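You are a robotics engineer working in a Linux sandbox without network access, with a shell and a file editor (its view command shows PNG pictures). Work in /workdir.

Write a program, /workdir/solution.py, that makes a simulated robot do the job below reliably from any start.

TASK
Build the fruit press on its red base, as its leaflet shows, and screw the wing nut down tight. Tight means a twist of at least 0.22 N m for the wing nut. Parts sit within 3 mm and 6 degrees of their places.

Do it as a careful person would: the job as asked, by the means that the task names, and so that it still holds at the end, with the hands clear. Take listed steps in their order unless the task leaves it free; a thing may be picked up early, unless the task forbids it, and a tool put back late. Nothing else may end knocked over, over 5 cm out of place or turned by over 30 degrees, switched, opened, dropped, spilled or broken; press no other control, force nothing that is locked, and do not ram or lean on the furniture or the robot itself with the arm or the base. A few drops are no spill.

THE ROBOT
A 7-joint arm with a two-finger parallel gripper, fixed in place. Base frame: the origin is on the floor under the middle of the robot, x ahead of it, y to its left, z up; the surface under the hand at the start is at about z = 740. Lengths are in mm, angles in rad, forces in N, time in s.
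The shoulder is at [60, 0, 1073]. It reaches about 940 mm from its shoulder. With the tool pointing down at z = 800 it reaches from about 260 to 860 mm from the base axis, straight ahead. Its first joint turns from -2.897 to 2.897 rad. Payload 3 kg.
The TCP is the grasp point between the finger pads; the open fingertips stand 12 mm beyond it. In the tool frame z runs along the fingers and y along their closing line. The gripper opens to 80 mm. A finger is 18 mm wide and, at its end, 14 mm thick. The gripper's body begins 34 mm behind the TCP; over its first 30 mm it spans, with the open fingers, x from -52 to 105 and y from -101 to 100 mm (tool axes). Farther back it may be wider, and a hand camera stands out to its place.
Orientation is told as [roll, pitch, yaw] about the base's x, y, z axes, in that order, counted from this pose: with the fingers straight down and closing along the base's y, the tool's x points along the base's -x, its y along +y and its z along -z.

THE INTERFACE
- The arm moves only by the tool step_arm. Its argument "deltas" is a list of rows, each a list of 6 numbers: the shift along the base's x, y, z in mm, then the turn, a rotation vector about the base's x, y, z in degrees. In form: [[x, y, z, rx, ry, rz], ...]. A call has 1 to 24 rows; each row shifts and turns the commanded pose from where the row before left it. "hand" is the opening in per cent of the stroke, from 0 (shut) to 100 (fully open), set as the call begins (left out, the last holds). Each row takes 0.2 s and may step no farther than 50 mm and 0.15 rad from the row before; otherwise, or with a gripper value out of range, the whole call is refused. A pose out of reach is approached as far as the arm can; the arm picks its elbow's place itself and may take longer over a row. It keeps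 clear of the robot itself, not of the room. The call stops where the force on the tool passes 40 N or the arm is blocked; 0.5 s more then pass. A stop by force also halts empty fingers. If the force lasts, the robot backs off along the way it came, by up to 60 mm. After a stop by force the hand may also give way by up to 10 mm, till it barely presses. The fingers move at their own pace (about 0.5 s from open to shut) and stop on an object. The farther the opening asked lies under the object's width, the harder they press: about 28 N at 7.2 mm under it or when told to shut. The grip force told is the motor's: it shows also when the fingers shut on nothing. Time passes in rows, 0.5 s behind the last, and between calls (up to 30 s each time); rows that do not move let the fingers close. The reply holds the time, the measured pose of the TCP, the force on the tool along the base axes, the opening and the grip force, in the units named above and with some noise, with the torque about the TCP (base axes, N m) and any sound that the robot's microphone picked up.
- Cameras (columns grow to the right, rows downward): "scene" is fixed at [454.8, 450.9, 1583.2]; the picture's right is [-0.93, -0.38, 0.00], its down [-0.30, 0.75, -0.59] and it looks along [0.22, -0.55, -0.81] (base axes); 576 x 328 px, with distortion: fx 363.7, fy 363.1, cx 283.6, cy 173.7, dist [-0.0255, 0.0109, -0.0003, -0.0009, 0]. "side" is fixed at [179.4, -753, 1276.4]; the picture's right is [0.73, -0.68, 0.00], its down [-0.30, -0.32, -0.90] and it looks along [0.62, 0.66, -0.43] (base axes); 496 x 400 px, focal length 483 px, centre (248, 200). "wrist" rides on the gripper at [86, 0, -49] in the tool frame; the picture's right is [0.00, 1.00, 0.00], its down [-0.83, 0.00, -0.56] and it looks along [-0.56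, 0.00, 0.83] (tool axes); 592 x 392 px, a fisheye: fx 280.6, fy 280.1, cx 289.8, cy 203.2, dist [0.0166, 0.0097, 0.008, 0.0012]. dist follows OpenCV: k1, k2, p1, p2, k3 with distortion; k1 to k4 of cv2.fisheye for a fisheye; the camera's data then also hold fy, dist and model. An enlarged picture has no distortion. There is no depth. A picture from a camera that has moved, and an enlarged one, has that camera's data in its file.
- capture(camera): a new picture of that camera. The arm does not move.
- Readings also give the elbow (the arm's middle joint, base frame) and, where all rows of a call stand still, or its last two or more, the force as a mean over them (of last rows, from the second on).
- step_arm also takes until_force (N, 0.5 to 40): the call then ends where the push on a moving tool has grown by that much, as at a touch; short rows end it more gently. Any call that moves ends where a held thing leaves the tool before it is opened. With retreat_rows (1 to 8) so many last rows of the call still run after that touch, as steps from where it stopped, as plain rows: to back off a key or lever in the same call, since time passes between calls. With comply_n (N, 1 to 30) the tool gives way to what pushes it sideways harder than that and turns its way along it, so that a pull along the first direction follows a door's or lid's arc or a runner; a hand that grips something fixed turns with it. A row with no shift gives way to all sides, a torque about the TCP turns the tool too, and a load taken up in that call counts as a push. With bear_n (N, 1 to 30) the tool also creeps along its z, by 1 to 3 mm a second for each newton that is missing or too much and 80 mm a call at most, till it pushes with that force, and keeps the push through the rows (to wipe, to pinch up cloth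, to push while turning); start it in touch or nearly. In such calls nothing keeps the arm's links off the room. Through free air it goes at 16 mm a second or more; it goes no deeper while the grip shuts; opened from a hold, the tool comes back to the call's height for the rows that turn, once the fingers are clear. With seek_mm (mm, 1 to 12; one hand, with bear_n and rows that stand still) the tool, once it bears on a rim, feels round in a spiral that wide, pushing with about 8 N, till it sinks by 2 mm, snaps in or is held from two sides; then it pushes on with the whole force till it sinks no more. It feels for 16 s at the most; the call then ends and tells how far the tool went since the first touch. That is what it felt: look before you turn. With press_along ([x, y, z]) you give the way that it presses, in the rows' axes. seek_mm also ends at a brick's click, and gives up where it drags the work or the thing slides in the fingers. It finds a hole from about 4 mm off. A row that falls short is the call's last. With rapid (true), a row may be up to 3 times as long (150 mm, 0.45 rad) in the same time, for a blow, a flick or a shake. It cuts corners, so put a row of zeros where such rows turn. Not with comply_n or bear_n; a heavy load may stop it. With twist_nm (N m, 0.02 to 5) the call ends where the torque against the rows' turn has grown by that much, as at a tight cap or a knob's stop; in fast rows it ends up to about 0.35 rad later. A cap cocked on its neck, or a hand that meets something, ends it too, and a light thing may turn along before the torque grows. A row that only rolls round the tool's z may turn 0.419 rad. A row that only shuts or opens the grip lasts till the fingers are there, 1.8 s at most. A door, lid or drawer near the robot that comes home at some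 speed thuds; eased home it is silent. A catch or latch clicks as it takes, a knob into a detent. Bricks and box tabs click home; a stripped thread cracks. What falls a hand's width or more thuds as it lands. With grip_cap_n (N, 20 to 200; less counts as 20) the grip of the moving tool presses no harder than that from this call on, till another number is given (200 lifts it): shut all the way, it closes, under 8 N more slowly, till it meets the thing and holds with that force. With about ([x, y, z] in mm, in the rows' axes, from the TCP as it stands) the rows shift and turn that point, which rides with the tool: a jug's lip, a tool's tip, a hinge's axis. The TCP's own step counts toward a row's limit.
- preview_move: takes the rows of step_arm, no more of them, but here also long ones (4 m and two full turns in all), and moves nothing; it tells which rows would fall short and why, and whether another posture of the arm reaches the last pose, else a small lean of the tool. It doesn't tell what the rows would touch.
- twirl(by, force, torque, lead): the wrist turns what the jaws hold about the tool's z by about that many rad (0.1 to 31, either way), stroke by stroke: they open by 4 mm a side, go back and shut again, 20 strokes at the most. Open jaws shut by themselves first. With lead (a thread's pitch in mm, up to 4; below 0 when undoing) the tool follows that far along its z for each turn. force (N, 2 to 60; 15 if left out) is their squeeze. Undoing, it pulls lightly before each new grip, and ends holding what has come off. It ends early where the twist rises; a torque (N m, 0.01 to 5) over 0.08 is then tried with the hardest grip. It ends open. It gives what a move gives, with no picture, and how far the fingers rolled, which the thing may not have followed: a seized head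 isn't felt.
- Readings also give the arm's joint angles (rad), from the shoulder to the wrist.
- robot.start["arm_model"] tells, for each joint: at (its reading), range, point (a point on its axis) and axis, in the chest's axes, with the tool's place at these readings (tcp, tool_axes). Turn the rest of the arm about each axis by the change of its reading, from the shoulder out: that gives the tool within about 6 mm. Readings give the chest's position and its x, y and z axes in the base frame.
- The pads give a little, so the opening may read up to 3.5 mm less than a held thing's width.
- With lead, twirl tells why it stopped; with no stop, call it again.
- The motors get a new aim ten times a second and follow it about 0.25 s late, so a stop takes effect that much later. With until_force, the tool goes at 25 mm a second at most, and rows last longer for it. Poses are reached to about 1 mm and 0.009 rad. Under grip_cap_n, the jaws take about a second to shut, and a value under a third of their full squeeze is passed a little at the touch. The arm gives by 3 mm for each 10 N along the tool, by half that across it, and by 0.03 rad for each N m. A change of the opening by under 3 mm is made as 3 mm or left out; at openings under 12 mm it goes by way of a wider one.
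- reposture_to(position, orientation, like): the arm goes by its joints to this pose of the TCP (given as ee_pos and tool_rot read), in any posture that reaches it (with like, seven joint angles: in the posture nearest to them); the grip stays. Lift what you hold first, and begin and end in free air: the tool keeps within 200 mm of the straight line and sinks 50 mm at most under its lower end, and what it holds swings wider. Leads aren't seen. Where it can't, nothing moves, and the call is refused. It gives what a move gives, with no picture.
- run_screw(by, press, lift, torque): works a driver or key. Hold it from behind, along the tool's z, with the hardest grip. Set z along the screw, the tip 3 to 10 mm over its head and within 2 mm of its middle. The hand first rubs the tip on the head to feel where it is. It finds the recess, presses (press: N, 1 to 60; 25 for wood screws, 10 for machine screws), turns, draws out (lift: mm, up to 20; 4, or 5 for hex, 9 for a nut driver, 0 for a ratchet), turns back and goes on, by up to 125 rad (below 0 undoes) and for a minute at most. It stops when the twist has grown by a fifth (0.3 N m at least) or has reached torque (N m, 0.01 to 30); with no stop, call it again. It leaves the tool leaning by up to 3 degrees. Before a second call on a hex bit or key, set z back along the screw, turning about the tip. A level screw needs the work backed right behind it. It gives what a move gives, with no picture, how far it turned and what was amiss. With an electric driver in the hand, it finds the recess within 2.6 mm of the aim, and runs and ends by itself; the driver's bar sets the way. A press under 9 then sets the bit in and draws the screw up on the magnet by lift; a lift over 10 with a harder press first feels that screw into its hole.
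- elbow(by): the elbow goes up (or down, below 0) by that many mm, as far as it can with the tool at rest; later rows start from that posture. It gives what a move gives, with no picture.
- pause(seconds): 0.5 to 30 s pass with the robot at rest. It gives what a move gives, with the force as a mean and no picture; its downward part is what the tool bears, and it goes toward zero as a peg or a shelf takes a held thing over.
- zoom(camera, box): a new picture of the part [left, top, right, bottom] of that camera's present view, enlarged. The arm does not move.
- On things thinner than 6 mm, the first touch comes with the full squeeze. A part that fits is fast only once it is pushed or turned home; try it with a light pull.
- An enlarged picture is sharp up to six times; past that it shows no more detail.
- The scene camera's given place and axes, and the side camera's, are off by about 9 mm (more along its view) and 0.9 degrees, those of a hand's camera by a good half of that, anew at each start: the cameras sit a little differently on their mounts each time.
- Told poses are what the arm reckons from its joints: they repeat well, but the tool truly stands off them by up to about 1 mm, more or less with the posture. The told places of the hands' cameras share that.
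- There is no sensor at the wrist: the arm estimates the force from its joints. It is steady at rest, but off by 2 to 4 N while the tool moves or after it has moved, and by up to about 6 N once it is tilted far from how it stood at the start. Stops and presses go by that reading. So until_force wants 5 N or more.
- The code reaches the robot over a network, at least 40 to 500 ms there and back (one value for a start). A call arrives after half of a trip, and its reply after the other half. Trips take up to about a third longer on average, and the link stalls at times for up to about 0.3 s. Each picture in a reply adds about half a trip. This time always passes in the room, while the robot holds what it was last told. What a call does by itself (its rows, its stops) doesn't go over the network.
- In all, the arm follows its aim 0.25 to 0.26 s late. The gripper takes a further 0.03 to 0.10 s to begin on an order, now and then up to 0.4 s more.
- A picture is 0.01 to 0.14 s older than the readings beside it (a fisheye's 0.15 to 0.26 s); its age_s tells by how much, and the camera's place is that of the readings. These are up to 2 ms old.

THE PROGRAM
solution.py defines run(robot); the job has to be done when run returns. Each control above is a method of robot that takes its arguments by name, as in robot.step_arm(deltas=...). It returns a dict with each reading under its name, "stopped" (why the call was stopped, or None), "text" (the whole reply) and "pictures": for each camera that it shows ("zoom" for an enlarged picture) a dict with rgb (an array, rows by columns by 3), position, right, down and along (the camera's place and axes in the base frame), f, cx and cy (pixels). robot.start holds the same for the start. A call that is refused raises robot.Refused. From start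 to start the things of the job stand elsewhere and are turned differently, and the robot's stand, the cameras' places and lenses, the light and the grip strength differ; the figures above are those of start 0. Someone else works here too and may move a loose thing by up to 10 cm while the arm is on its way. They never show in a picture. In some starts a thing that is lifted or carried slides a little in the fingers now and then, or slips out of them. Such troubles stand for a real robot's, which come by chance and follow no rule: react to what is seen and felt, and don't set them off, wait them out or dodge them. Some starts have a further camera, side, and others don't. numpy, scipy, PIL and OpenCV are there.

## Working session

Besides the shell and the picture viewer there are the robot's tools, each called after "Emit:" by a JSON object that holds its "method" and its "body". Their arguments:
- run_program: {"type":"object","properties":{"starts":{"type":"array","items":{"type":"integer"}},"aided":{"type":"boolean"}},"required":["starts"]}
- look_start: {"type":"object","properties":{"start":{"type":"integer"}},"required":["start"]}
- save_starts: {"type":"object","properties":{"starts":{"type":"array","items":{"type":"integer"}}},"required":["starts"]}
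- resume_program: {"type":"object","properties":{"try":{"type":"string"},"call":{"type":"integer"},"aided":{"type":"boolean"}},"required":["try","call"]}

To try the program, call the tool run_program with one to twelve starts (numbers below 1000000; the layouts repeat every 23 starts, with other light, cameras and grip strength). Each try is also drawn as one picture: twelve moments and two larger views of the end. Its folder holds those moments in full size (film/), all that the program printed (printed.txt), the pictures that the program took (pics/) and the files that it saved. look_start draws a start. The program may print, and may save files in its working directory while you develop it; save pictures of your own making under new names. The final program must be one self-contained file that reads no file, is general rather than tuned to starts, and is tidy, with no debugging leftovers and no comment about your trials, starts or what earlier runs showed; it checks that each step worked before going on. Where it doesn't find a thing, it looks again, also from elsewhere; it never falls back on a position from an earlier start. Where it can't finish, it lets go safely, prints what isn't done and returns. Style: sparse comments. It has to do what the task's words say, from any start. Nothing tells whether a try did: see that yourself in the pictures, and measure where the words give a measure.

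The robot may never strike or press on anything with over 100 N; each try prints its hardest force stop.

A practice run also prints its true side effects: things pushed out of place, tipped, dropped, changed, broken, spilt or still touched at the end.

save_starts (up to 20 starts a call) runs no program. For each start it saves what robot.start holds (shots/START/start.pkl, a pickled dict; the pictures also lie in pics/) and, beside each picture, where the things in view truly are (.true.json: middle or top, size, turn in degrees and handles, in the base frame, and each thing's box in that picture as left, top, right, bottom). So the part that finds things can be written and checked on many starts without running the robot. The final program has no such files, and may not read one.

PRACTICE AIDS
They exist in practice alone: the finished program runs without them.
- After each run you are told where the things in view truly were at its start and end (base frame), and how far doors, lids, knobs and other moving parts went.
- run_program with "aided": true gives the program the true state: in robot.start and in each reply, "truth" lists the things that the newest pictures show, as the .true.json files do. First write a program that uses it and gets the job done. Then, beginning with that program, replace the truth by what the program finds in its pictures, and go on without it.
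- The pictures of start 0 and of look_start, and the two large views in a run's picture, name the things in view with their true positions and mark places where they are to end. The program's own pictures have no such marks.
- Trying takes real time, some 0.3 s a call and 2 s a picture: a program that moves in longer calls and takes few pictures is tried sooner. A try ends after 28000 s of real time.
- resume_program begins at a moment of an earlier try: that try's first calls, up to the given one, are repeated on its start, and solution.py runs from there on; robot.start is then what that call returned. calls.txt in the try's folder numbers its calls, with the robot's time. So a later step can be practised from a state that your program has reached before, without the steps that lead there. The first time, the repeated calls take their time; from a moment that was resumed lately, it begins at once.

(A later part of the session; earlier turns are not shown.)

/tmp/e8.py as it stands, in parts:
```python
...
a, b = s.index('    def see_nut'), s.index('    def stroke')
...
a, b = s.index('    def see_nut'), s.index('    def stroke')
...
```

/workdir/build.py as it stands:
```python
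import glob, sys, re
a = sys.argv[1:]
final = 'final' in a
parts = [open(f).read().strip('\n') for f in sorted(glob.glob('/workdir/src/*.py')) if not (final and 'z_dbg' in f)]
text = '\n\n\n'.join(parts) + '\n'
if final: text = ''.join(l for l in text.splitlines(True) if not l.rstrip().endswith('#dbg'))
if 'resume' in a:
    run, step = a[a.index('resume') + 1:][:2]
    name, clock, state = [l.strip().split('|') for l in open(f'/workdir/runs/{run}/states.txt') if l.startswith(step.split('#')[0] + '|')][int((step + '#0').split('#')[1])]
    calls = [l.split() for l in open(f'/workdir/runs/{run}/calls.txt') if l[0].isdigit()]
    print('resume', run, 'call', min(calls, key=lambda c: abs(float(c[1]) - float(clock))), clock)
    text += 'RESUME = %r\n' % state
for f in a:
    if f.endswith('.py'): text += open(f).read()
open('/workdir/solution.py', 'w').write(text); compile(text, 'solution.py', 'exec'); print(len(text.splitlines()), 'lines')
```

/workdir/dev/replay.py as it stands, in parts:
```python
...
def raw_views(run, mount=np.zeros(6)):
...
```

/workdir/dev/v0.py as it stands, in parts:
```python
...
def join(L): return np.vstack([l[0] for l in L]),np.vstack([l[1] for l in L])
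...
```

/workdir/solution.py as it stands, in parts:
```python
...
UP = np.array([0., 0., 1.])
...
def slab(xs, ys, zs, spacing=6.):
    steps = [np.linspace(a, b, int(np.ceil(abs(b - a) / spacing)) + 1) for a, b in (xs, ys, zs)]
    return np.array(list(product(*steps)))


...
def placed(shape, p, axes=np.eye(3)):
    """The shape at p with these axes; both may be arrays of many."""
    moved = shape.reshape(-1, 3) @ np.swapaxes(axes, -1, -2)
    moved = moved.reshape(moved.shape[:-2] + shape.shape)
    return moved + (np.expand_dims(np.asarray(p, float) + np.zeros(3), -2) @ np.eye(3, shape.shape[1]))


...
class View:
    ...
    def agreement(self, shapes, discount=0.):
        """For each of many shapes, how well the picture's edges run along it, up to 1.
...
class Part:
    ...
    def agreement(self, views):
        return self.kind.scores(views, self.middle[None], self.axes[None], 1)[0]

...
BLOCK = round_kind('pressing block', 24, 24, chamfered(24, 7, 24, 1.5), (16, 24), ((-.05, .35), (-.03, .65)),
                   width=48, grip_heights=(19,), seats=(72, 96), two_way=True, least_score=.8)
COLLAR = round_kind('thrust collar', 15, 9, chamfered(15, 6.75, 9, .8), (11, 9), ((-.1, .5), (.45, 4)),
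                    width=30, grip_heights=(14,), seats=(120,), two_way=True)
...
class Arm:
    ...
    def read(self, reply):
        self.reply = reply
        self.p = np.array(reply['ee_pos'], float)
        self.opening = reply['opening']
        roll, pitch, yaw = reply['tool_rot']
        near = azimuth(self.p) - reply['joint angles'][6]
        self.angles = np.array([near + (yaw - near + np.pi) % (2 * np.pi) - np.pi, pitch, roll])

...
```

```bash
cd /workdir && cat > /tmp/t9.py <<'EOF'
exec(open('/workdir/dev/replay.py').read())
M = raw_views('053_start61'); x = np.array([609.32, 50.28, 740.98, 0.0, -4.62, 1.05, -1.0, -0.55, 0.24, -0.41])
for i in range(81, 87):
    v = M[i](x[4:])
    print(i, [(k.name.split()[-1], z, round(float(v.agreement(placed(k.shape, x[:3] + UP * z + slab((-2, 2), (-2, 2), (0, 0), .4))).max()), 2)) for k, z in ((BLOCK, 72), (BLOCK, 96), (COLLAR, 120))])
EOF
python3 /tmp/t9.py; grep -h "] seat " runs/04[346]_start*/log.txt | sed 's/.*seat //' | python3 -c "
import sys, collections, numpy as np
d = collections.defaultdict(list)
for l in sys.stdin: *n, s = l.split(); d[' '.join(n)].append(float(s))
for k, v in d.items(): print(k, len(v), sorted(v)[:9])"; python3 build.py final && grep -c -E "dbg|open\(" solution.py; awk 'length > 120 {print "long: "FNR}' solution.py
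```

```text
81 [('block', 72, 0.22), ('block', 96, 0.6), ('collar', 120, 0.22)]
82 [('block', 72, 0.14), ('block', 96, 0.57), ('collar', 120, 0.24)]
83 [('block', 72, 0.48), ('block', 96, 0.88), ('collar', 120, 0.35)]
84 [('block', 72, 0.35), ('block', 96, 0.63), ('collar', 120, 0.06)]
85 [('block', 72, 0.2), ('block', 96, 0.76), ('collar', 120, 0.15)]
86 [('block', 72, 0.37), ('block', 96, 0.66), ('collar', 120, 0.14)]
strainer 30 [0.7, 0.71, 0.71, 0.71, 0.71, 0.71, 0.71, 0.72, 0.72]
stave 298 [0.28, 0.29, 0.38, 0.68, 0.68, 0.68, 0.69, 0.69, 0.69]
pressing plate 37 [0.22, 0.22, 0.25, 0.29, 0.3, 0.3, 0.31, 0.31, 0.35]
top hoop 28 [0.93, 0.94, 0.95, 0.95, 0.95, 0.96, 0.96, 0.96, 0.96]
pressing block 56 [0.58, 0.58, 0.58, 0.59, 0.59, 0.59, 0.6, 0.6, 0.6]
thrust collar 28 [0.6, 0.63, 0.64, 0.64, 0.66, 0.66, 0.66, 0.66, 0.66]
1727 lines
0
```

Emit:
{"method": "run_program", "body": {"starts": [61,72,73,74,75,76,77,78,79,80,84,88]}}

```text
start 61: the program ran to its end; ended at 1033 s after 787 calls; force stops 0; side effects: none; picture: runs/054_start61/film.png
truly, at the start (base frame, mm): oak stave middle [694.0, 349.0, 788.0], turned 170.0 degrees; oak stave middle [687.0, 311.0, 788.0], turned 170.0 degrees; oak stave middle [680.0, 274.0, 788.0], turned 170.0 degrees; oak stave middle [673.0, 237.0, 788.0], turned 170.0 degrees; oak stave middle [667.0, 199.0, 788.0], turned 170.0 degrees; oak stave middle [739.0, 341.0, 788.0], turned 170.0 degrees; oak stave middle [732.0, 303.0, 788.0], turned 170.0 degrees; oak stave middle [725.0, 266.0, 788.0], turned 170.0 degrees; oak stave middle [719.0, 229.0, 788.0], turned 170.0 degrees; oak stave middle [712.0, 191.0, 788.0], turned 170.0 degrees; strainer plate middle [487.0, 45.0, 748.0], turned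 -123.0 degrees; pressing plate middle [649.0, -100.0, 753.0], turned 146.0 degrees; pressing block middle [622.0, -369.0, 752.0], turned 86.0 degrees; pressing block middle [523.0, -166.0, 752.0], turned -127.0 degrees; thrust collar middle [698.0, 38.0, 744.0], turned 79.0 degrees; top hoop middle [512.0, 244.0, 746.0], turned 73.0 degrees
truly, at the end (base frame, mm): oak stave middle [624.0, 6.0, 812.0], turned -72.0 degrees; oak stave middle [573.0, 77.0, 812.0], turned 144.0 degrees; oak stave middle [647.0, 77.0, 812.0], turned -144.0 degrees; oak stave middle [596.0, 94.0, 812.0], turned 108.0 degrees; oak stave middle [564.0, 50.0, 812.0], turned 180.0 degrees; oak stave middle [624.0, 95.0, 813.0], turned -108.0 degrees; oak stave middle [656.0, 50.0, 812.0], turned 0.0 degrees; oak stave middle [573.0, 23.0, 813.0], turned -144.0 degrees; oak stave middle [647.0, 23.0, 812.0], turned -36.0 degrees; oak stave middle [596.0, 6.0, 812.0], turned -108.0 degrees; strainer plate middle [611.0, 50.0, 778.0], turned -121.0 degrees; pressing plate middle [610.0, 50.0, 799.0], turned -180.0 degrees; pressing block middle [611.0, 51.0, 848.0], turned 166.0 degrees; pressing block middle [610.0, 50.0, 824.0], turned -107.0 degrees; thrust collar middle [610.0, 50.0, 864.0], turned -98.0 degrees; top hoop middle [611.0, 51.0, 854.0], turned 48.0 degrees
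strainer: it is not where it was seen; trying again
The press is built and its wing nut is tight.

start 72: the program ran to its end; ended at 867 s after 727 calls; force stops 0; side effects: none; picture: runs/054_start72/film.png
truly, at the start (base frame, mm): oak stave middle [733.0, 220.0, 788.0], turned 159.0 degrees; oak stave middle [719.0, 185.0, 788.0], turned 159.0 degrees; oak stave middle [706.0, 149.0, 788.0], turned 159.0 degrees; oak stave middle [692.0, 114.0, 788.0], turned 159.0 degrees; oak stave middle [678.0, 78.0, 788.0], turned 159.0 degrees; oak stave middle [776.0, 204.0, 788.0], turned 159.0 degrees; oak stave middle [762.0, 168.0, 788.0], turned 159.0 degrees; oak stave middle [749.0, 133.0, 788.0], turned 159.0 degrees; oak stave middle [735.0, 97.0, 788.0], turned 159.0 degrees; oak stave middle [721.0, 62.0, 788.0], turned 159.0 degrees; strainer plate middle [572.0, -151.0, 748.0], turned -153.0 degrees; pressing plate middle [569.0, -324.0, 753.0], turned -99.0 degrees; pressing block middle [809.0, -204.0, 752.0], turned -65.0 degrees; pressing block middle [782.0, -304.0, 752.0], turned -103.0 degrees; thrust collar middle [797.0, -415.0, 744.0], turned -9.0 degrees; top hoop middle [531.0, -6.0, 746.0], turned -42.0 degrees
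truly, at the end (base frame, mm): oak stave middle [756.0, -100.0, 812.0], turned 1.0 degrees; oak stave middle [724.0, -144.0, 812.0], turned -72.0 degrees; oak stave middle [673.0, -73.0, 812.0], turned 144.0 degrees; oak stave middle [747.0, -127.0, 812.0], turned -36.0 degrees; oak stave middle [696.0, -56.0, 812.0], turned 108.0 degrees; oak stave middle [724.0, -56.0, 813.0], turned 72.0 degrees; oak stave middle [673.0, -127.0, 812.0], turned -144.0 degrees; oak stave middle [747.0, -73.0, 813.0], turned -144.0 degrees; oak stave middle [696.0, -143.0, 813.0], turned -108.0 degrees; oak stave middle [664.0, -100.0, 812.0], turned 180.0 degrees; strainer plate middle [710.0, -100.0, 778.0], turned -141.0 degrees; pressing plate middle [710.0, -101.0, 799.0], turned -77.0 degrees; pressing block middle [710.0, -101.0, 824.0], turned -74.0 degrees; pressing block middle [710.0, -100.0, 848.0], turned -96.0 degrees; thrust collar middle [710.0, -101.0, 864.0], turned -153.0 degrees; top hoop middle [710.0, -99.0, 853.0], turned -49.0 degrees
The press is built and its wing nut is tight.

start 73: the program ran to its end; ended at 890 s after 706 calls; force stops 0; side effects: none; picture: runs/054_start73/film.png
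truly, at the start (base frame, mm): oak stave middle [687.0, 435.0, 788.0], turned -177.0 degrees; oak stave middle [689.0, 397.0, 788.0], turned -177.0 degrees; oak stave middle [691.0, 359.0, 788.0], turned -177.0 degrees; oak stave middle [692.0, 321.0, 788.0], turned -177.0 degrees; oak stave middle [694.0, 283.0, 788.0], turned -177.0 degrees; oak stave middle [733.0, 437.0, 788.0], turned -177.0 degrees; oak stave middle [735.0, 399.0, 788.0], turned -177.0 degrees; oak stave middle [737.0, 361.0, 788.0], turned -177.0 degrees; oak stave middle [738.0, 323.0, 788.0], turned -177.0 degrees; oak stave middle [740.0, 285.0, 788.0], turned -177.0 degrees; strainer plate middle [429.0, 19.0, 748.0], turned 54.0 degrees; pressing plate middle [660.0, -179.0, 753.0], turned 98.0 degrees; pressing block middle [686.0, 1.0, 752.0], turned -123.0 degrees; pressing block middle [526.0, -153.0, 752.0], turned 58.0 degrees; thrust collar middle [527.0, 55.0, 744.0], turned 62.0 degrees; top hoop middle [446.0, 274.0, 746.0], turned -31.0 degrees
truly, at the end (base frame, mm): oak stave middle [624.0, 106.0, 812.0], turned -72.0 degrees; oak stave middle [572.0, 178.0, 813.0], turned 144.0 degrees; oak stave middle [647.0, 177.0, 812.0], turned 36.0 degrees; oak stave middle [596.0, 194.0, 812.0], turned 107.0 degrees; oak stave middle [563.0, 150.0, 813.0], turned 180.0 degrees; oak stave middle [624.0, 194.0, 812.0], turned -108.0 degrees; oak stave middle [656.0, 150.0, 813.0], turned 0.0 degrees; oak stave middle [572.0, 123.0, 812.0], turned -144.0 degrees; oak stave middle [647.0, 123.0, 813.0], turned -36.0 degrees; oak stave middle [596.0, 106.0, 812.0], turned -108.0 degrees; strainer plate middle [610.0, 150.0, 778.0], turned 67.0 degrees; pressing plate middle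 [610.0, 150.0, 799.0], turned 132.0 degrees; pressing block middle [610.0, 150.0, 824.0], turned -92.0 degrees; pressing block middle [610.0, 149.0, 848.0], turned 88.0 degrees; thrust collar middle [610.0, 150.0, 864.0], turned 47.0 degrees; top hoop middle [610.0, 150.0, 854.0], turned -46.0 degrees
The press is built and its wing nut is tight.

start 74: the program ran to its end; ended at 886 s after 761 calls; force stops 0; side effects: none; picture: runs/054_start74/film.png
truly, at the start (base frame, mm): oak stave middle [681.0, 442.0, 788.0], turned -171.0 degrees; oak stave middle [686.0, 404.0, 788.0], turned -171.0 degrees; oak stave middle [692.0, 367.0, 788.0], turned -171.0 degrees; oak stave middle [698.0, 329.0, 788.0], turned -171.0 degrees; oak stave middle [704.0, 292.0, 788.0], turned -171.0 degrees; oak stave middle [726.0, 449.0, 788.0], turned -171.0 degrees; oak stave middle [732.0, 412.0, 788.0], turned -171.0 degrees; oak stave middle [738.0, 374.0, 788.0], turned -171.0 degrees; oak stave middle [744.0, 336.0, 788.0], turned -171.0 degrees; oak stave middle [750.0, 299.0, 788.0], turned -171.0 degrees; strainer plate middle [482.0, -118.0, 748.0], turned -5.0 degrees; pressing plate middle [714.0, 149.0, 753.0], turned 101.0 degrees; pressing block middle [557.0, 99.0, 752.0], turned 91.0 degrees; pressing block middle [519.0, 315.0, 752.0], turned 156.0 degrees; thrust collar middle [484.0, 41.0, 744.0], turned 168.0 degrees; top hoop middle [456.0, 596.0, 746.0], turned 149.0 degrees
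truly, at the end (base frame, mm): oak stave middle [595.0, 207.0, 812.0], turned -108.0 degrees; oak stave middle [565.0, 250.0, 813.0], turned -180.0 degrees; oak stave middle [624.0, 207.0, 812.0], turned -72.0 degrees; oak stave middle [573.0, 277.0, 813.0], turned 144.0 degrees; oak stave middle [573.0, 223.0, 812.0], turned 36.0 degrees; oak stave middle [647.0, 277.0, 812.0], turned 36.0 degrees; oak stave middle [647.0, 223.0, 813.0], turned -36.0 degrees; oak stave middle [596.0, 294.0, 812.0], turned 108.0 degrees; oak stave middle [624.0, 294.0, 812.0], turned -108.0 degrees; oak stave middle [656.0, 250.0, 813.0], turned 0.0 degrees; strainer plate middle [610.0, 250.0, 778.0], turned 40.0 degrees; pressing plate middle [610.0, 250.0, 799.0], turned 126.0 degrees; pressing block middle [610.0, 250.0, 848.0], turned 87.0 degrees; pressing block middle [611.0, 250.0, 824.0], turned -149.0 degrees; thrust collar middle [610.0, 251.0, 864.0], turned -169.0 degrees; top hoop middle [611.0, 250.0, 854.0], turned 115.0 degrees
The press is built and its wing nut is tight.

start 75: the program ran to its end; ended at 914 s after 819 calls; force stops 1, the hardest at 40 N; side effects: none; picture: runs/054_start75/film.png
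truly, at the start (base frame, mm): oak stave middle [599.0, 305.0, 788.0], turned -150.0 degrees; oak stave middle [618.0, 272.0, 788.0], turned -150.0 degrees; oak stave middle [637.0, 239.0, 788.0], turned -150.0 degrees; oak stave middle [656.0, 206.0, 788.0], turned -150.0 degrees; oak stave middle [676.0, 174.0, 788.0], turned -150.0 degrees; oak stave middle [639.0, 328.0, 788.0], turned -150.0 degrees; oak stave middle [658.0, 295.0, 788.0], turned -150.0 degrees; oak stave middle [677.0, 262.0, 788.0], turned -150.0 degrees; oak stave middle [696.0, 230.0, 788.0], turned -150.0 degrees; oak stave middle [715.0, 197.0, 788.0], turned -150.0 degrees; strainer plate middle [428.0, 29.0, 748.0], turned -92.0 degrees; pressing plate middle [659.0, -129.0, 753.0], turned 47.0 degrees; pressing block middle [534.0, -34.0, 752.0], turned 42.0 degrees; pressing block middle [613.0, -241.0, 752.0], turned 140.0 degrees; thrust collar middle [747.0, -121.0, 744.0], turned 155.0 degrees; top hoop middle [443.0, 152.0, 746.0], turned 169.0 degrees
truly, at the end (base frame, mm): oak stave middle [573.0, 77.0, 812.0], turned 144.0 degrees; oak stave middle [572.0, 23.0, 813.0], turned -144.0 degrees; oak stave middle [647.0, 24.0, 812.0], turned -36.0 degrees; oak stave middle [595.0, 6.0, 812.0], turned -108.0 degrees; oak stave middle [564.0, 51.0, 812.0], turned 180.0 degrees; oak stave middle [624.0, 94.0, 812.0], turned -108.0 degrees; oak stave middle [656.0, 50.0, 812.0], turned 0.0 degrees; oak stave middle [624.0, 6.0, 813.0], turned -72.0 degrees; oak stave middle [647.0, 77.0, 812.0], turned -144.0 degrees; oak stave middle [596.0, 94.0, 812.0], turned 108.0 degrees; strainer plate middle [611.0, 50.0, 778.0], turned -83.0 degrees; pressing plate middle [610.0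, 49.0, 799.0], turned 64.0 degrees; pressing block middle [610.0, 49.0, 824.0], turned 2.0 degrees; pressing block middle [610.0, 50.0, 848.0], turned 174.0 degrees; thrust collar middle [610.0, 50.0, 864.0], turned 159.0 degrees; top hoop middle [610.0, 50.0, 854.0], turned 159.0 degrees
stave 9: it slipped out of the fingers; trying again
tightening the wing nut: the hand ran into something; trying again
The press is built and its wing nut is tight.

start 76: the program ran to its end; ended at 861 s after 702 calls; force stops 0; side effects: none; picture: runs/054_start76/film.png
truly, at the start (base frame, mm): oak stave middle [729.0, 268.0, 788.0], turned -179.0 degrees; oak stave middle [730.0, 230.0, 788.0], turned -179.0 degrees; oak stave middle [731.0, 192.0, 788.0], turned -179.0 degrees; oak stave middle [731.0, 154.0, 788.0], turned -179.0 degrees; oak stave middle [732.0, 116.0, 788.0], turned -179.0 degrees; oak stave middle [775.0, 269.0, 788.0], turned -179.0 degrees; oak stave middle [776.0, 231.0, 788.0], turned -179.0 degrees; oak stave middle [777.0, 193.0, 788.0], turned -179.0 degrees; oak stave middle [777.0, 155.0, 788.0], turned -179.0 degrees; oak stave middle [778.0, 117.0, 788.0], turned -179.0 degrees; strainer plate middle [576.0, -303.0, 748.0], turned -55.0 degrees; pressing plate middle [707.0, -316.0, 753.0], turned 21.0 degrees; pressing block middle [633.0, -153.0, 752.0], turned 49.0 degrees; pressing block middle [752.0, -173.0, 752.0], turned 75.0 degrees; thrust collar middle [489.0, -173.0, 744.0], turned -112.0 degrees; top hoop middle [491.0, -18.0, 746.0], turned -156.0 degrees
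truly, at the end (base frame, mm): oak stave middle [674.0, -43.0, 812.0], turned -72.0 degrees; oak stave middle [623.0, 27.0, 812.0], turned 144.0 degrees; oak stave middle [697.0, 27.0, 812.0], turned -144.0 degrees; oak stave middle [646.0, 44.0, 812.0], turned 108.0 degrees; oak stave middle [614.0, 0.0, 812.0], turned -180.0 degrees; oak stave middle [674.0, 43.0, 812.0], turned 72.0 degrees; oak stave middle [706.0, 0.0, 812.0], turned 0.0 degrees; oak stave middle [623.0, -27.0, 812.0], turned -144.0 degrees; oak stave middle [697.0, -27.0, 812.0], turned -36.0 degrees; oak stave middle [646.0, -43.0, 812.0], turned -108.0 degrees; strainer plate middle [660.0, 0.0, 778.0], turned -18.0 degrees; pressing plate middle [660.0, 1.0, 799.0], turned 48.0 degrees; pressing block middle [660.0, 1.0, 824.0], turned 108.0 degrees; pressing block middle [661.0, 1.0, 848.0], turned 89.0 degrees; thrust collar middle [660.0, 1.0, 864.0], turned -98.0 degrees; top hoop middle [660.0, 0.0, 853.0], turned -156.0 degrees
The press is built and its wing nut is tight.

start 77: the program ran to its end; ended at 1621 s after 1203 calls; force stops 0; side effects: none; picture: runs/054_start77/film.png
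truly, at the start (base frame, mm): oak stave middle [700.0, 244.0, 788.0], turned 180.0 degrees; oak stave middle [700.0, 206.0, 788.0], turned 180.0 degrees; oak stave middle [699.0, 168.0, 788.0], turned 180.0 degrees; oak stave middle [699.0, 130.0, 788.0], turned 180.0 degrees; oak stave middle [699.0, 92.0, 788.0], turned 180.0 degrees; oak stave middle [746.0, 244.0, 788.0], turned 180.0 degrees; oak stave middle [746.0, 206.0, 788.0], turned 180.0 degrees; oak stave middle [745.0, 168.0, 788.0], turned 180.0 degrees; oak stave middle [745.0, 130.0, 788.0], turned 180.0 degrees; oak stave middle [745.0, 92.0, 788.0], turned 180.0 degrees; strainer plate middle [561.0, -457.0, 748.0], turned 20.0 degrees; pressing plate middle [579.0, -221.0, 753.0], turned 59.0 degrees; pressing block middle [753.0, -266.0, 752.0], turned -124.0 degrees; pressing block middle [401.0, -173.0, 752.0], turned 102.0 degrees; thrust collar middle [663.0, -386.0, 744.0], turned -103.0 degrees; top hoop middle [471.0, 20.0, 746.0], turned 103.0 degrees
truly, at the end (base frame, mm): oak stave middle [674.0, -56.0, 812.0], turned -107.0 degrees; oak stave middle [623.0, -127.0, 812.0], turned -144.0 degrees; oak stave middle [697.0, -73.0, 812.0], turned -144.0 degrees; oak stave middle [646.0, -144.0, 812.0], turned -108.0 degrees; oak stave middle [614.0, -99.0, 812.0], turned -180.0 degrees; oak stave middle [706.0, -100.0, 812.0], turned 0.0 degrees; oak stave middle [674.0, -144.0, 812.0], turned -72.0 degrees; oak stave middle [623.0, -73.0, 812.0], turned 144.0 degrees; oak stave middle [697.0, -127.0, 812.0], turned 144.0 degrees; oak stave middle [646.0, -56.0, 812.0], turned 108.0 degrees; strainer plate middle [660.0, -99.0, 778.0], turned 58.0 degrees; pressing plate middle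 [660.0, -101.0, 799.0], turned 35.0 degrees; pressing block middle [661.0, -100.0, 824.0], turned -118.0 degrees; pressing block middle [660.0, -101.0, 848.0], turned 121.0 degrees; thrust collar middle [660.0, -100.0, 864.0], turned -83.0 degrees; top hoop middle [660.0, -100.0, 853.0], turned 93.0 degrees
strainer: it slipped out of the fingers; trying again
stave 4: it slipped out of the fingers; trying again
stave 8: it slipped out of the fingers; trying again
pressing plate: it slipped out of the fingers; trying again
pressing block 2: it slipped out of the fingers; trying again
wing nut: it slipped out of the fingers; trying again
The press is built and its wing nut is tight.

start 78: the program ran to its end; ended at 1037 s after 841 calls; force stops 0; side effects: none; picture: runs/054_start78/film.png
truly, at the start (base frame, mm): oak stave middle [687.0, 279.0, 788.0], turned -160.0 degrees; oak stave middle [700.0, 243.0, 788.0], turned -160.0 degrees; oak stave middle [713.0, 208.0, 788.0], turned -160.0 degrees; oak stave middle [726.0, 172.0, 788.0], turned -160.0 degrees; oak stave middle [739.0, 136.0, 788.0], turned -160.0 degrees; oak stave middle [730.0, 295.0, 788.0], turned -160.0 degrees; oak stave middle [743.0, 259.0, 788.0], turned -160.0 degrees; oak stave middle [756.0, 223.0, 788.0], turned -160.0 degrees; oak stave middle [769.0, 187.0, 788.0], turned -160.0 degrees; oak stave middle [782.0, 152.0, 788.0], turned -160.0 degrees; strainer plate middle [499.0, -78.0, 748.0], turned -53.0 degrees; pressing plate middle [707.0, -175.0, 753.0], turned 39.0 degrees; pressing block middle [394.0, -144.0, 752.0], turned 179.0 degrees; pressing block middle [687.0, -398.0, 752.0], turned -104.0 degrees; thrust collar middle [766.0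, -35.0, 744.0], turned 36.0 degrees; top hoop middle [527.0, 209.0, 746.0], turned -78.0 degrees
truly, at the end (base frame, mm): oak stave middle [674.0, -94.0, 813.0], turned -72.0 degrees; oak stave middle [623.0, -77.0, 813.0], turned -144.0 degrees; oak stave middle [697.0, -22.0, 813.0], turned -144.0 degrees; oak stave middle [646.0, -6.0, 813.0], turned 108.0 degrees; oak stave middle [614.0, -50.0, 812.0], turned -180.0 degrees; oak stave middle [674.0, -6.0, 813.0], turned 72.0 degrees; oak stave middle [706.0, -50.0, 813.0], turned 0.0 degrees; oak stave middle [623.0, -23.0, 812.0], turned 144.0 degrees; oak stave middle [697.0, -77.0, 812.0], turned -36.0 degrees; oak stave middle [646.0, -93.0, 813.0], turned -108.0 degrees; strainer plate middle [660.0, -49.0, 778.0], turned -49.0 degrees; pressing plate middle [660.0, -50.0, 799.0], turned 64.0 degrees; pressing block middle [661.0, -50.0, 824.0], turned -156.0 degrees; pressing block middle [660.0, -50.0, 848.0], turned -79.0 degrees; thrust collar middle [660.0, -50.0, 864.0], turned 46.0 degrees; top hoop middle [661.0, -49.0, 854.0], turned -111.0 degrees
stave 9: it slipped out of the fingers; trying again
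The press is built and its wing nut is tight.

start 79: the program ran to its end; ended at 1205 s after 926 calls; force stops 0; side effects: none; picture: runs/054_start79/film.png
truly, at the start (base frame, mm): oak stave middle [680.0, 311.0, 788.0], turned 148.0 degrees; oak stave middle [661.0, 278.0, 788.0], turned 148.0 degrees; oak stave middle [641.0, 246.0, 788.0], turned 148.0 degrees; oak stave middle [621.0, 213.0, 788.0], turned 148.0 degrees; oak stave middle [601.0, 181.0, 788.0], turned 148.0 degrees; oak stave middle [720.0, 287.0, 788.0], turned 148.0 degrees; oak stave middle [700.0, 254.0, 788.0], turned 148.0 degrees; oak stave middle [680.0, 222.0, 788.0], turned 148.0 degrees; oak stave middle [660.0, 189.0, 788.0], turned 148.0 degrees; oak stave middle [640.0, 157.0, 788.0], turned 148.0 degrees; strainer plate middle [598.0, -198.0, 748.0], turned -139.0 degrees; pressing plate middle [438.0, 36.0, 753.0], turned 61.0 degrees; pressing block middle [719.0, 77.0, 752.0], turned -109.0 degrees; pressing block middle [709.0, -238.0, 752.0], turned -22.0 degrees; thrust collar middle [755.0, -71.0, 744.0], turned -91.0 degrees; top hoop middle [496.0, 198.0, 746.0], turned 3.0 degrees
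truly, at the end (base frame, mm): oak stave middle [624.0, 94.0, 812.0], turned -108.0 degrees; oak stave middle [656.0, 50.0, 813.0], turned 0.0 degrees; oak stave middle [573.0, 23.0, 812.0], turned -144.0 degrees; oak stave middle [647.0, 23.0, 812.0], turned -36.0 degrees; oak stave middle [564.0, 50.0, 812.0], turned 180.0 degrees; oak stave middle [624.0, 7.0, 813.0], turned -72.0 degrees; oak stave middle [572.0, 78.0, 813.0], turned 144.0 degrees; oak stave middle [647.0, 77.0, 812.0], turned -144.0 degrees; oak stave middle [596.0, 94.0, 812.0], turned 108.0 degrees; oak stave middle [596.0, 6.0, 812.0], turned -108.0 degrees; strainer plate middle [610.0, 51.0, 778.0], turned -112.0 degrees; pressing plate middle [610.0, 51.0, 799.0], turned 66.0 degrees; pressing block middle [610.0, 51.0, 824.0], turned -89.0 degrees; pressing block middle [610.0, 51.0, 848.0], turned -3.0 degrees; thrust collar middle [611.0, 50.0, 864.0], turned -86.0 degrees; top hoop middle [610.0, 51.0, 854.0], turned -22.0 degrees
The press is built and its wing nut is tight.

start 80: the program ran to its end; ended at 1067 s after 775 calls; force stops 0; side effects: none; picture: runs/054_start80/film.png
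truly, at the start (base frame, mm): oak stave middle [693.0, 360.0, 788.0], turned -176.0 degrees; oak stave middle [695.0, 322.0, 788.0], turned -176.0 degrees; oak stave middle [698.0, 284.0, 788.0], turned -176.0 degrees; oak stave middle [701.0, 246.0, 788.0], turned -176.0 degrees; oak stave middle [703.0, 208.0, 788.0], turned -176.0 degrees; oak stave middle [739.0, 363.0, 788.0], turned -176.0 degrees; oak stave middle [741.0, 325.0, 788.0], turned -176.0 degrees; oak stave middle [744.0, 287.0, 788.0], turned -176.0 degrees; oak stave middle [746.0, 249.0, 788.0], turned -176.0 degrees; oak stave middle [749.0, 211.0, 788.0], turned -176.0 degrees; strainer plate middle [400.0, 168.0, 748.0], turned 131.0 degrees; pressing plate middle [644.0, -326.0, 753.0], turned -52.0 degrees; pressing block middle [456.0, -37.0, 752.0], turned 133.0 degrees; pressing block middle [515.0, -137.0, 752.0], turned 158.0 degrees; thrust collar middle [706.0, -126.0, 744.0], turned -63.0 degrees; top hoop middle [487.0, 342.0, 746.0], turned -120.0 degrees
truly, at the end (base frame, mm): oak stave middle [624.0, 6.0, 812.0], turned -72.0 degrees; oak stave middle [573.0, 77.0, 812.0], turned 144.0 degrees; oak stave middle [647.0, 77.0, 812.0], turned -144.0 degrees; oak stave middle [596.0, 94.0, 812.0], turned 108.0 degrees; oak stave middle [564.0, 50.0, 812.0], turned -180.0 degrees; oak stave middle [624.0, 94.0, 812.0], turned 71.0 degrees; oak stave middle [656.0, 50.0, 812.0], turned 0.0 degrees; oak stave middle [573.0, 23.0, 812.0], turned -144.0 degrees; oak stave middle [647.0, 23.0, 813.0], turned -36.0 degrees; oak stave middle [596.0, 7.0, 812.0], turned -108.0 degrees; strainer plate middle [610.0, 51.0, 778.0], turned 115.0 degrees; pressing plate middle [611.0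, 50.0, 799.0], turned 1.0 degrees; pressing block middle [609.0, 51.0, 824.0], turned 139.0 degrees; pressing block middle [610.0, 51.0, 848.0], turned 179.0 degrees; thrust collar middle [610.0, 51.0, 864.0], turned -42.0 degrees; top hoop middle [610.0, 50.0, 853.0], turned -147.0 degrees
The press is built and its wing nut is tight.

start 84: the program ran to its end; ended at 924 s after 743 calls; force stops 0; side effects: none; picture: runs/054_start84/film.png
truly, at the start (base frame, mm): oak stave middle [694.0, 349.0, 788.0], turned 170.0 degrees; oak stave middle [687.0, 311.0, 788.0], turned 170.0 degrees; oak stave middle [680.0, 274.0, 788.0], turned 170.0 degrees; oak stave middle [673.0, 237.0, 788.0], turned 170.0 degrees; oak stave middle [667.0, 199.0, 788.0], turned 170.0 degrees; oak stave middle [739.0, 341.0, 788.0], turned 170.0 degrees; oak stave middle [732.0, 303.0, 788.0], turned 170.0 degrees; oak stave middle [725.0, 266.0, 788.0], turned 170.0 degrees; oak stave middle [719.0, 229.0, 788.0], turned 170.0 degrees; oak stave middle [712.0, 191.0, 788.0], turned 170.0 degrees; strainer plate middle [487.0, 45.0, 748.0], turned -123.0 degrees; pressing plate middle [649.0, -100.0, 753.0], turned 146.0 degrees; pressing block middle [622.0, -369.0, 752.0], turned 86.0 degrees; pressing block middle [523.0, -166.0, 752.0], turned -127.0 degrees; thrust collar middle [698.0, 38.0, 744.0], turned 79.0 degrees; top hoop middle [512.0, 244.0, 746.0], turned 73.0 degrees
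truly, at the end (base frame, mm): oak stave middle [624.0, 6.0, 813.0], turned -72.0 degrees; oak stave middle [573.0, 77.0, 812.0], turned 144.0 degrees; oak stave middle [647.0, 77.0, 812.0], turned -144.0 degrees; oak stave middle [596.0, 94.0, 812.0], turned 108.0 degrees; oak stave middle [564.0, 50.0, 812.0], turned -180.0 degrees; oak stave middle [624.0, 94.0, 813.0], turned 72.0 degrees; oak stave middle [656.0, 50.0, 812.0], turned 0.0 degrees; oak stave middle [573.0, 23.0, 812.0], turned -144.0 degrees; oak stave middle [647.0, 23.0, 812.0], turned -35.0 degrees; oak stave middle [596.0, 6.0, 812.0], turned -108.0 degrees; strainer plate middle [610.0, 50.0, 778.0], turned -126.0 degrees; pressing plate middle [610.0, 50.0, 799.0], turned -179.0 degrees; pressing block middle [610.0, 50.0, 848.0], turned 166.0 degrees; pressing block middle [610.0, 50.0, 824.0], turned -106.0 degrees; thrust collar middle [611.0, 50.0, 864.0], turned 69.0 degrees; top hoop middle [611.0, 50.0, 854.0], turned 47.0 degrees
The press is built and its wing nut is tight.

start 88: the program ran to its end; ended at 983 s after 774 calls; force stops 0; side effects: none; picture: runs/054_start88/film.png
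truly, at the start (base frame, mm): oak stave middle [676.0, 163.0, 788.0], turned -170.0 degrees; oak stave middle [682.0, 126.0, 788.0], turned -170.0 degrees; oak stave middle [688.0, 88.0, 788.0], turned -170.0 degrees; oak stave middle [695.0, 51.0, 788.0], turned -170.0 degrees; oak stave middle [701.0, 13.0, 788.0], turned -170.0 degrees; oak stave middle [721.0, 171.0, 788.0], turned -170.0 degrees; oak stave middle [727.0, 133.0, 788.0], turned -170.0 degrees; oak stave middle [734.0, 96.0, 788.0], turned -170.0 degrees; oak stave middle [740.0, 58.0, 788.0], turned -170.0 degrees; oak stave middle [746.0, 21.0, 788.0], turned -170.0 degrees; strainer plate middle [755.0, -548.0, 748.0], turned 129.0 degrees; pressing plate middle [757.0, -62.0, 753.0], turned 88.0 degrees; pressing block middle [573.0, -250.0, 752.0], turned -4.0 degrees; pressing block middle [558.0, -396.0, 752.0], turned 41.0 degrees; thrust collar middle [706.0, -450.0, 744.0], turned -8.0 degrees; top hoop middle [553.0, 9.0, 746.0], turned -67.0 degrees
truly, at the end (base frame, mm): oak stave middle [674.0, -106.0, 812.0], turned 72.0 degrees; oak stave middle [623.0, -177.0, 812.0], turned -144.0 degrees; oak stave middle [697.0, -123.0, 812.0], turned -144.0 degrees; oak stave middle [646.0, -194.0, 812.0], turned -108.0 degrees; oak stave middle [614.0, -150.0, 812.0], turned -180.0 degrees; oak stave middle [706.0, -150.0, 812.0], turned 0.0 degrees; oak stave middle [674.0, -194.0, 812.0], turned -72.0 degrees; oak stave middle [623.0, -123.0, 812.0], turned 144.0 degrees; oak stave middle [697.0, -177.0, 812.0], turned -36.0 degrees; oak stave middle [645.0, -106.0, 813.0], turned 108.0 degrees; strainer plate middle [659.0, -150.0, 778.0], turned -52.0 degrees; pressing plate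 middle [660.0, -150.0, 799.0], turned 73.0 degrees; pressing block middle [660.0, -150.0, 824.0], turned -32.0 degrees; pressing block middle [660.0, -150.0, 848.0], turned 71.0 degrees; thrust collar middle [660.0, -149.0, 864.0], turned 7.0 degrees; top hoop middle [660.0, -149.0, 854.0], turned -85.0 degrees
top hoop: it is not where it was seen; trying again
The press is built and its wing nut is tight.
```

```bash
cd /workdir && cmp solution.py runs/054_start88/solution.py && echo same && grep -c -E "dbg|open\(|pickle|truth" solution.py; python3 - <<'EOF'
import glob, cv2, numpy as np
tiles = []
for s in (61, 72, 73, 74, 75, 76, 77, 78, 79, 80, 84, 88):
    f = sorted(glob.glob(f'/workdir/runs/054_start{s}/pics/*_zoom.png'), key=lambda f: int(f.split('/')[-1].split('_')[0]))[-1]
    tiles.append(cv2.putText(cv2.resize(cv2.imread(f), (300, 300)), str(s), (5, 22), 0, .8, (0, 255, 0), 2))
cv2.imwrite('/tmp/a.png', np.vstack([np.hstack(tiles[k:k + 4]) for k in (0, 4, 8)]))
EOF
grep -n -i -E "stop|force" runs/054_start75/calls.txt | head -5
```

```text
same
0
```

View /tmp/a.png

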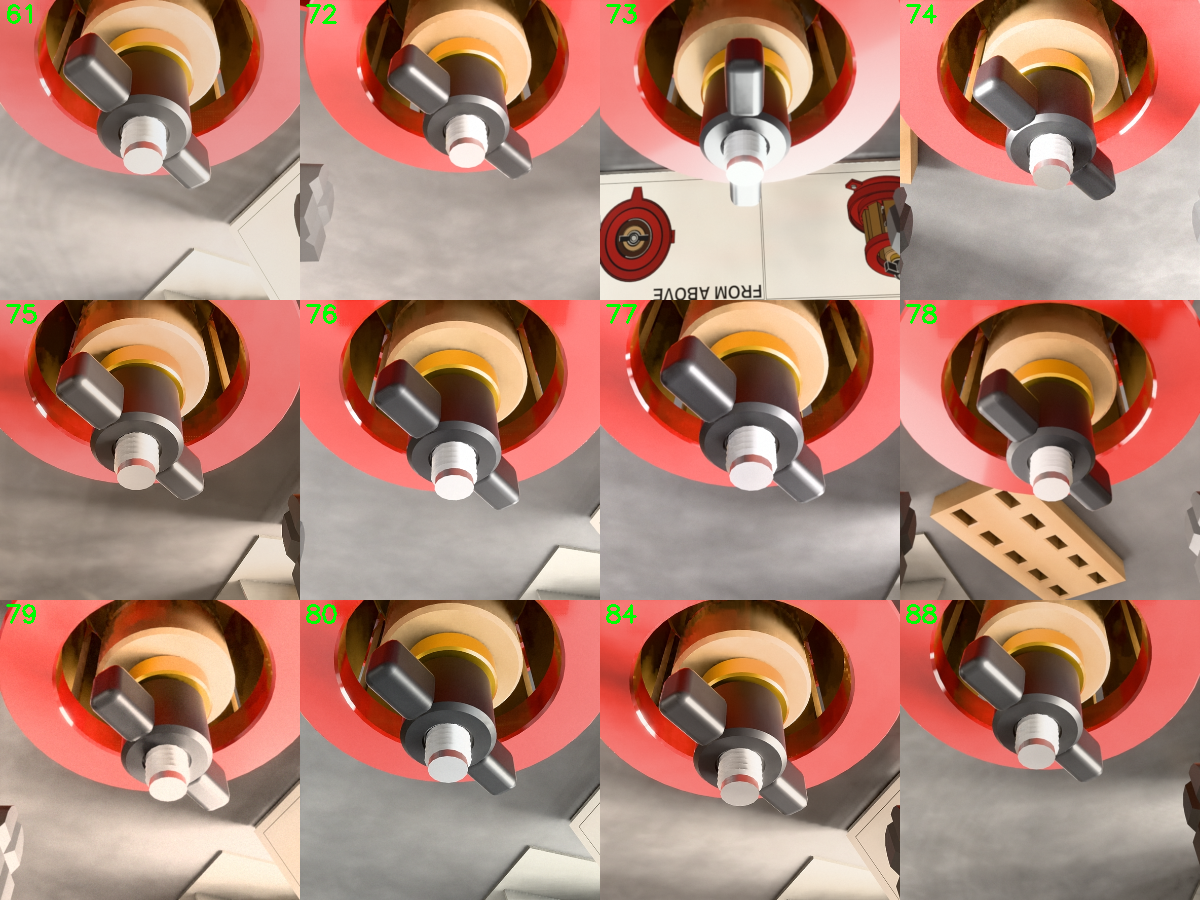

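View /workdir/runs/054_start77/film.png

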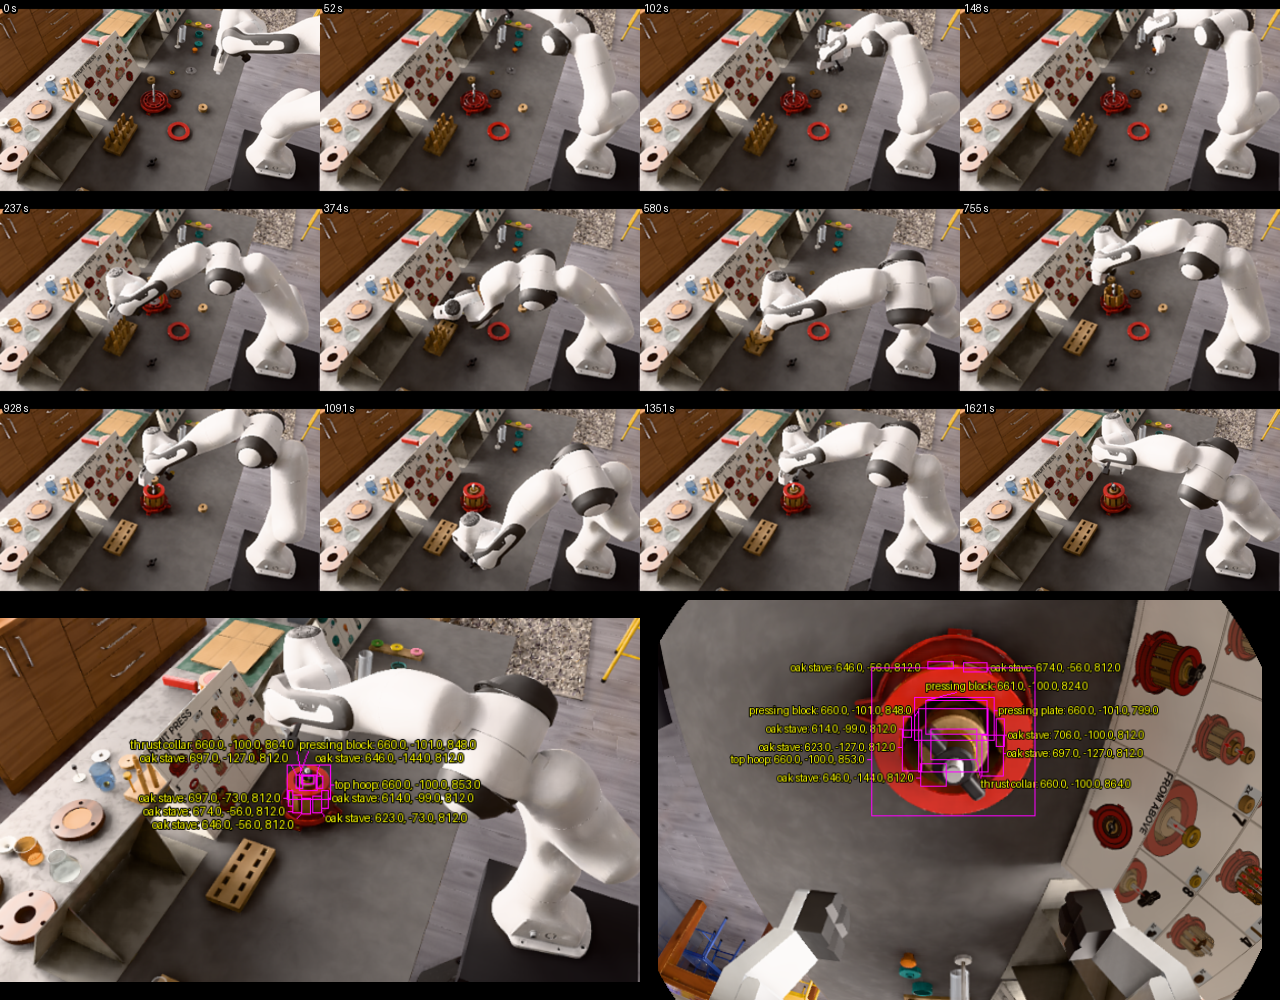

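```bash
cd /workdir && wc -l solution.py && python3 -c "import ast;ast.parse(open('solution.py').read());print('parses')" && grep -nE "open\(|truth|dbg|imwrite|pickle|\.save\(|np\.load" solution.py | head; ls -dt */ | head; ls -l solution.py
```

```text
1727 solution.py
parses
runs/
dev/
src_v6/
src_v5/
src_v4/
src_v3/
src/
shots/
src_v2a/
pics/
-rw-r--r-- 1 agent agent 87943 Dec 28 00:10 solution.py
```

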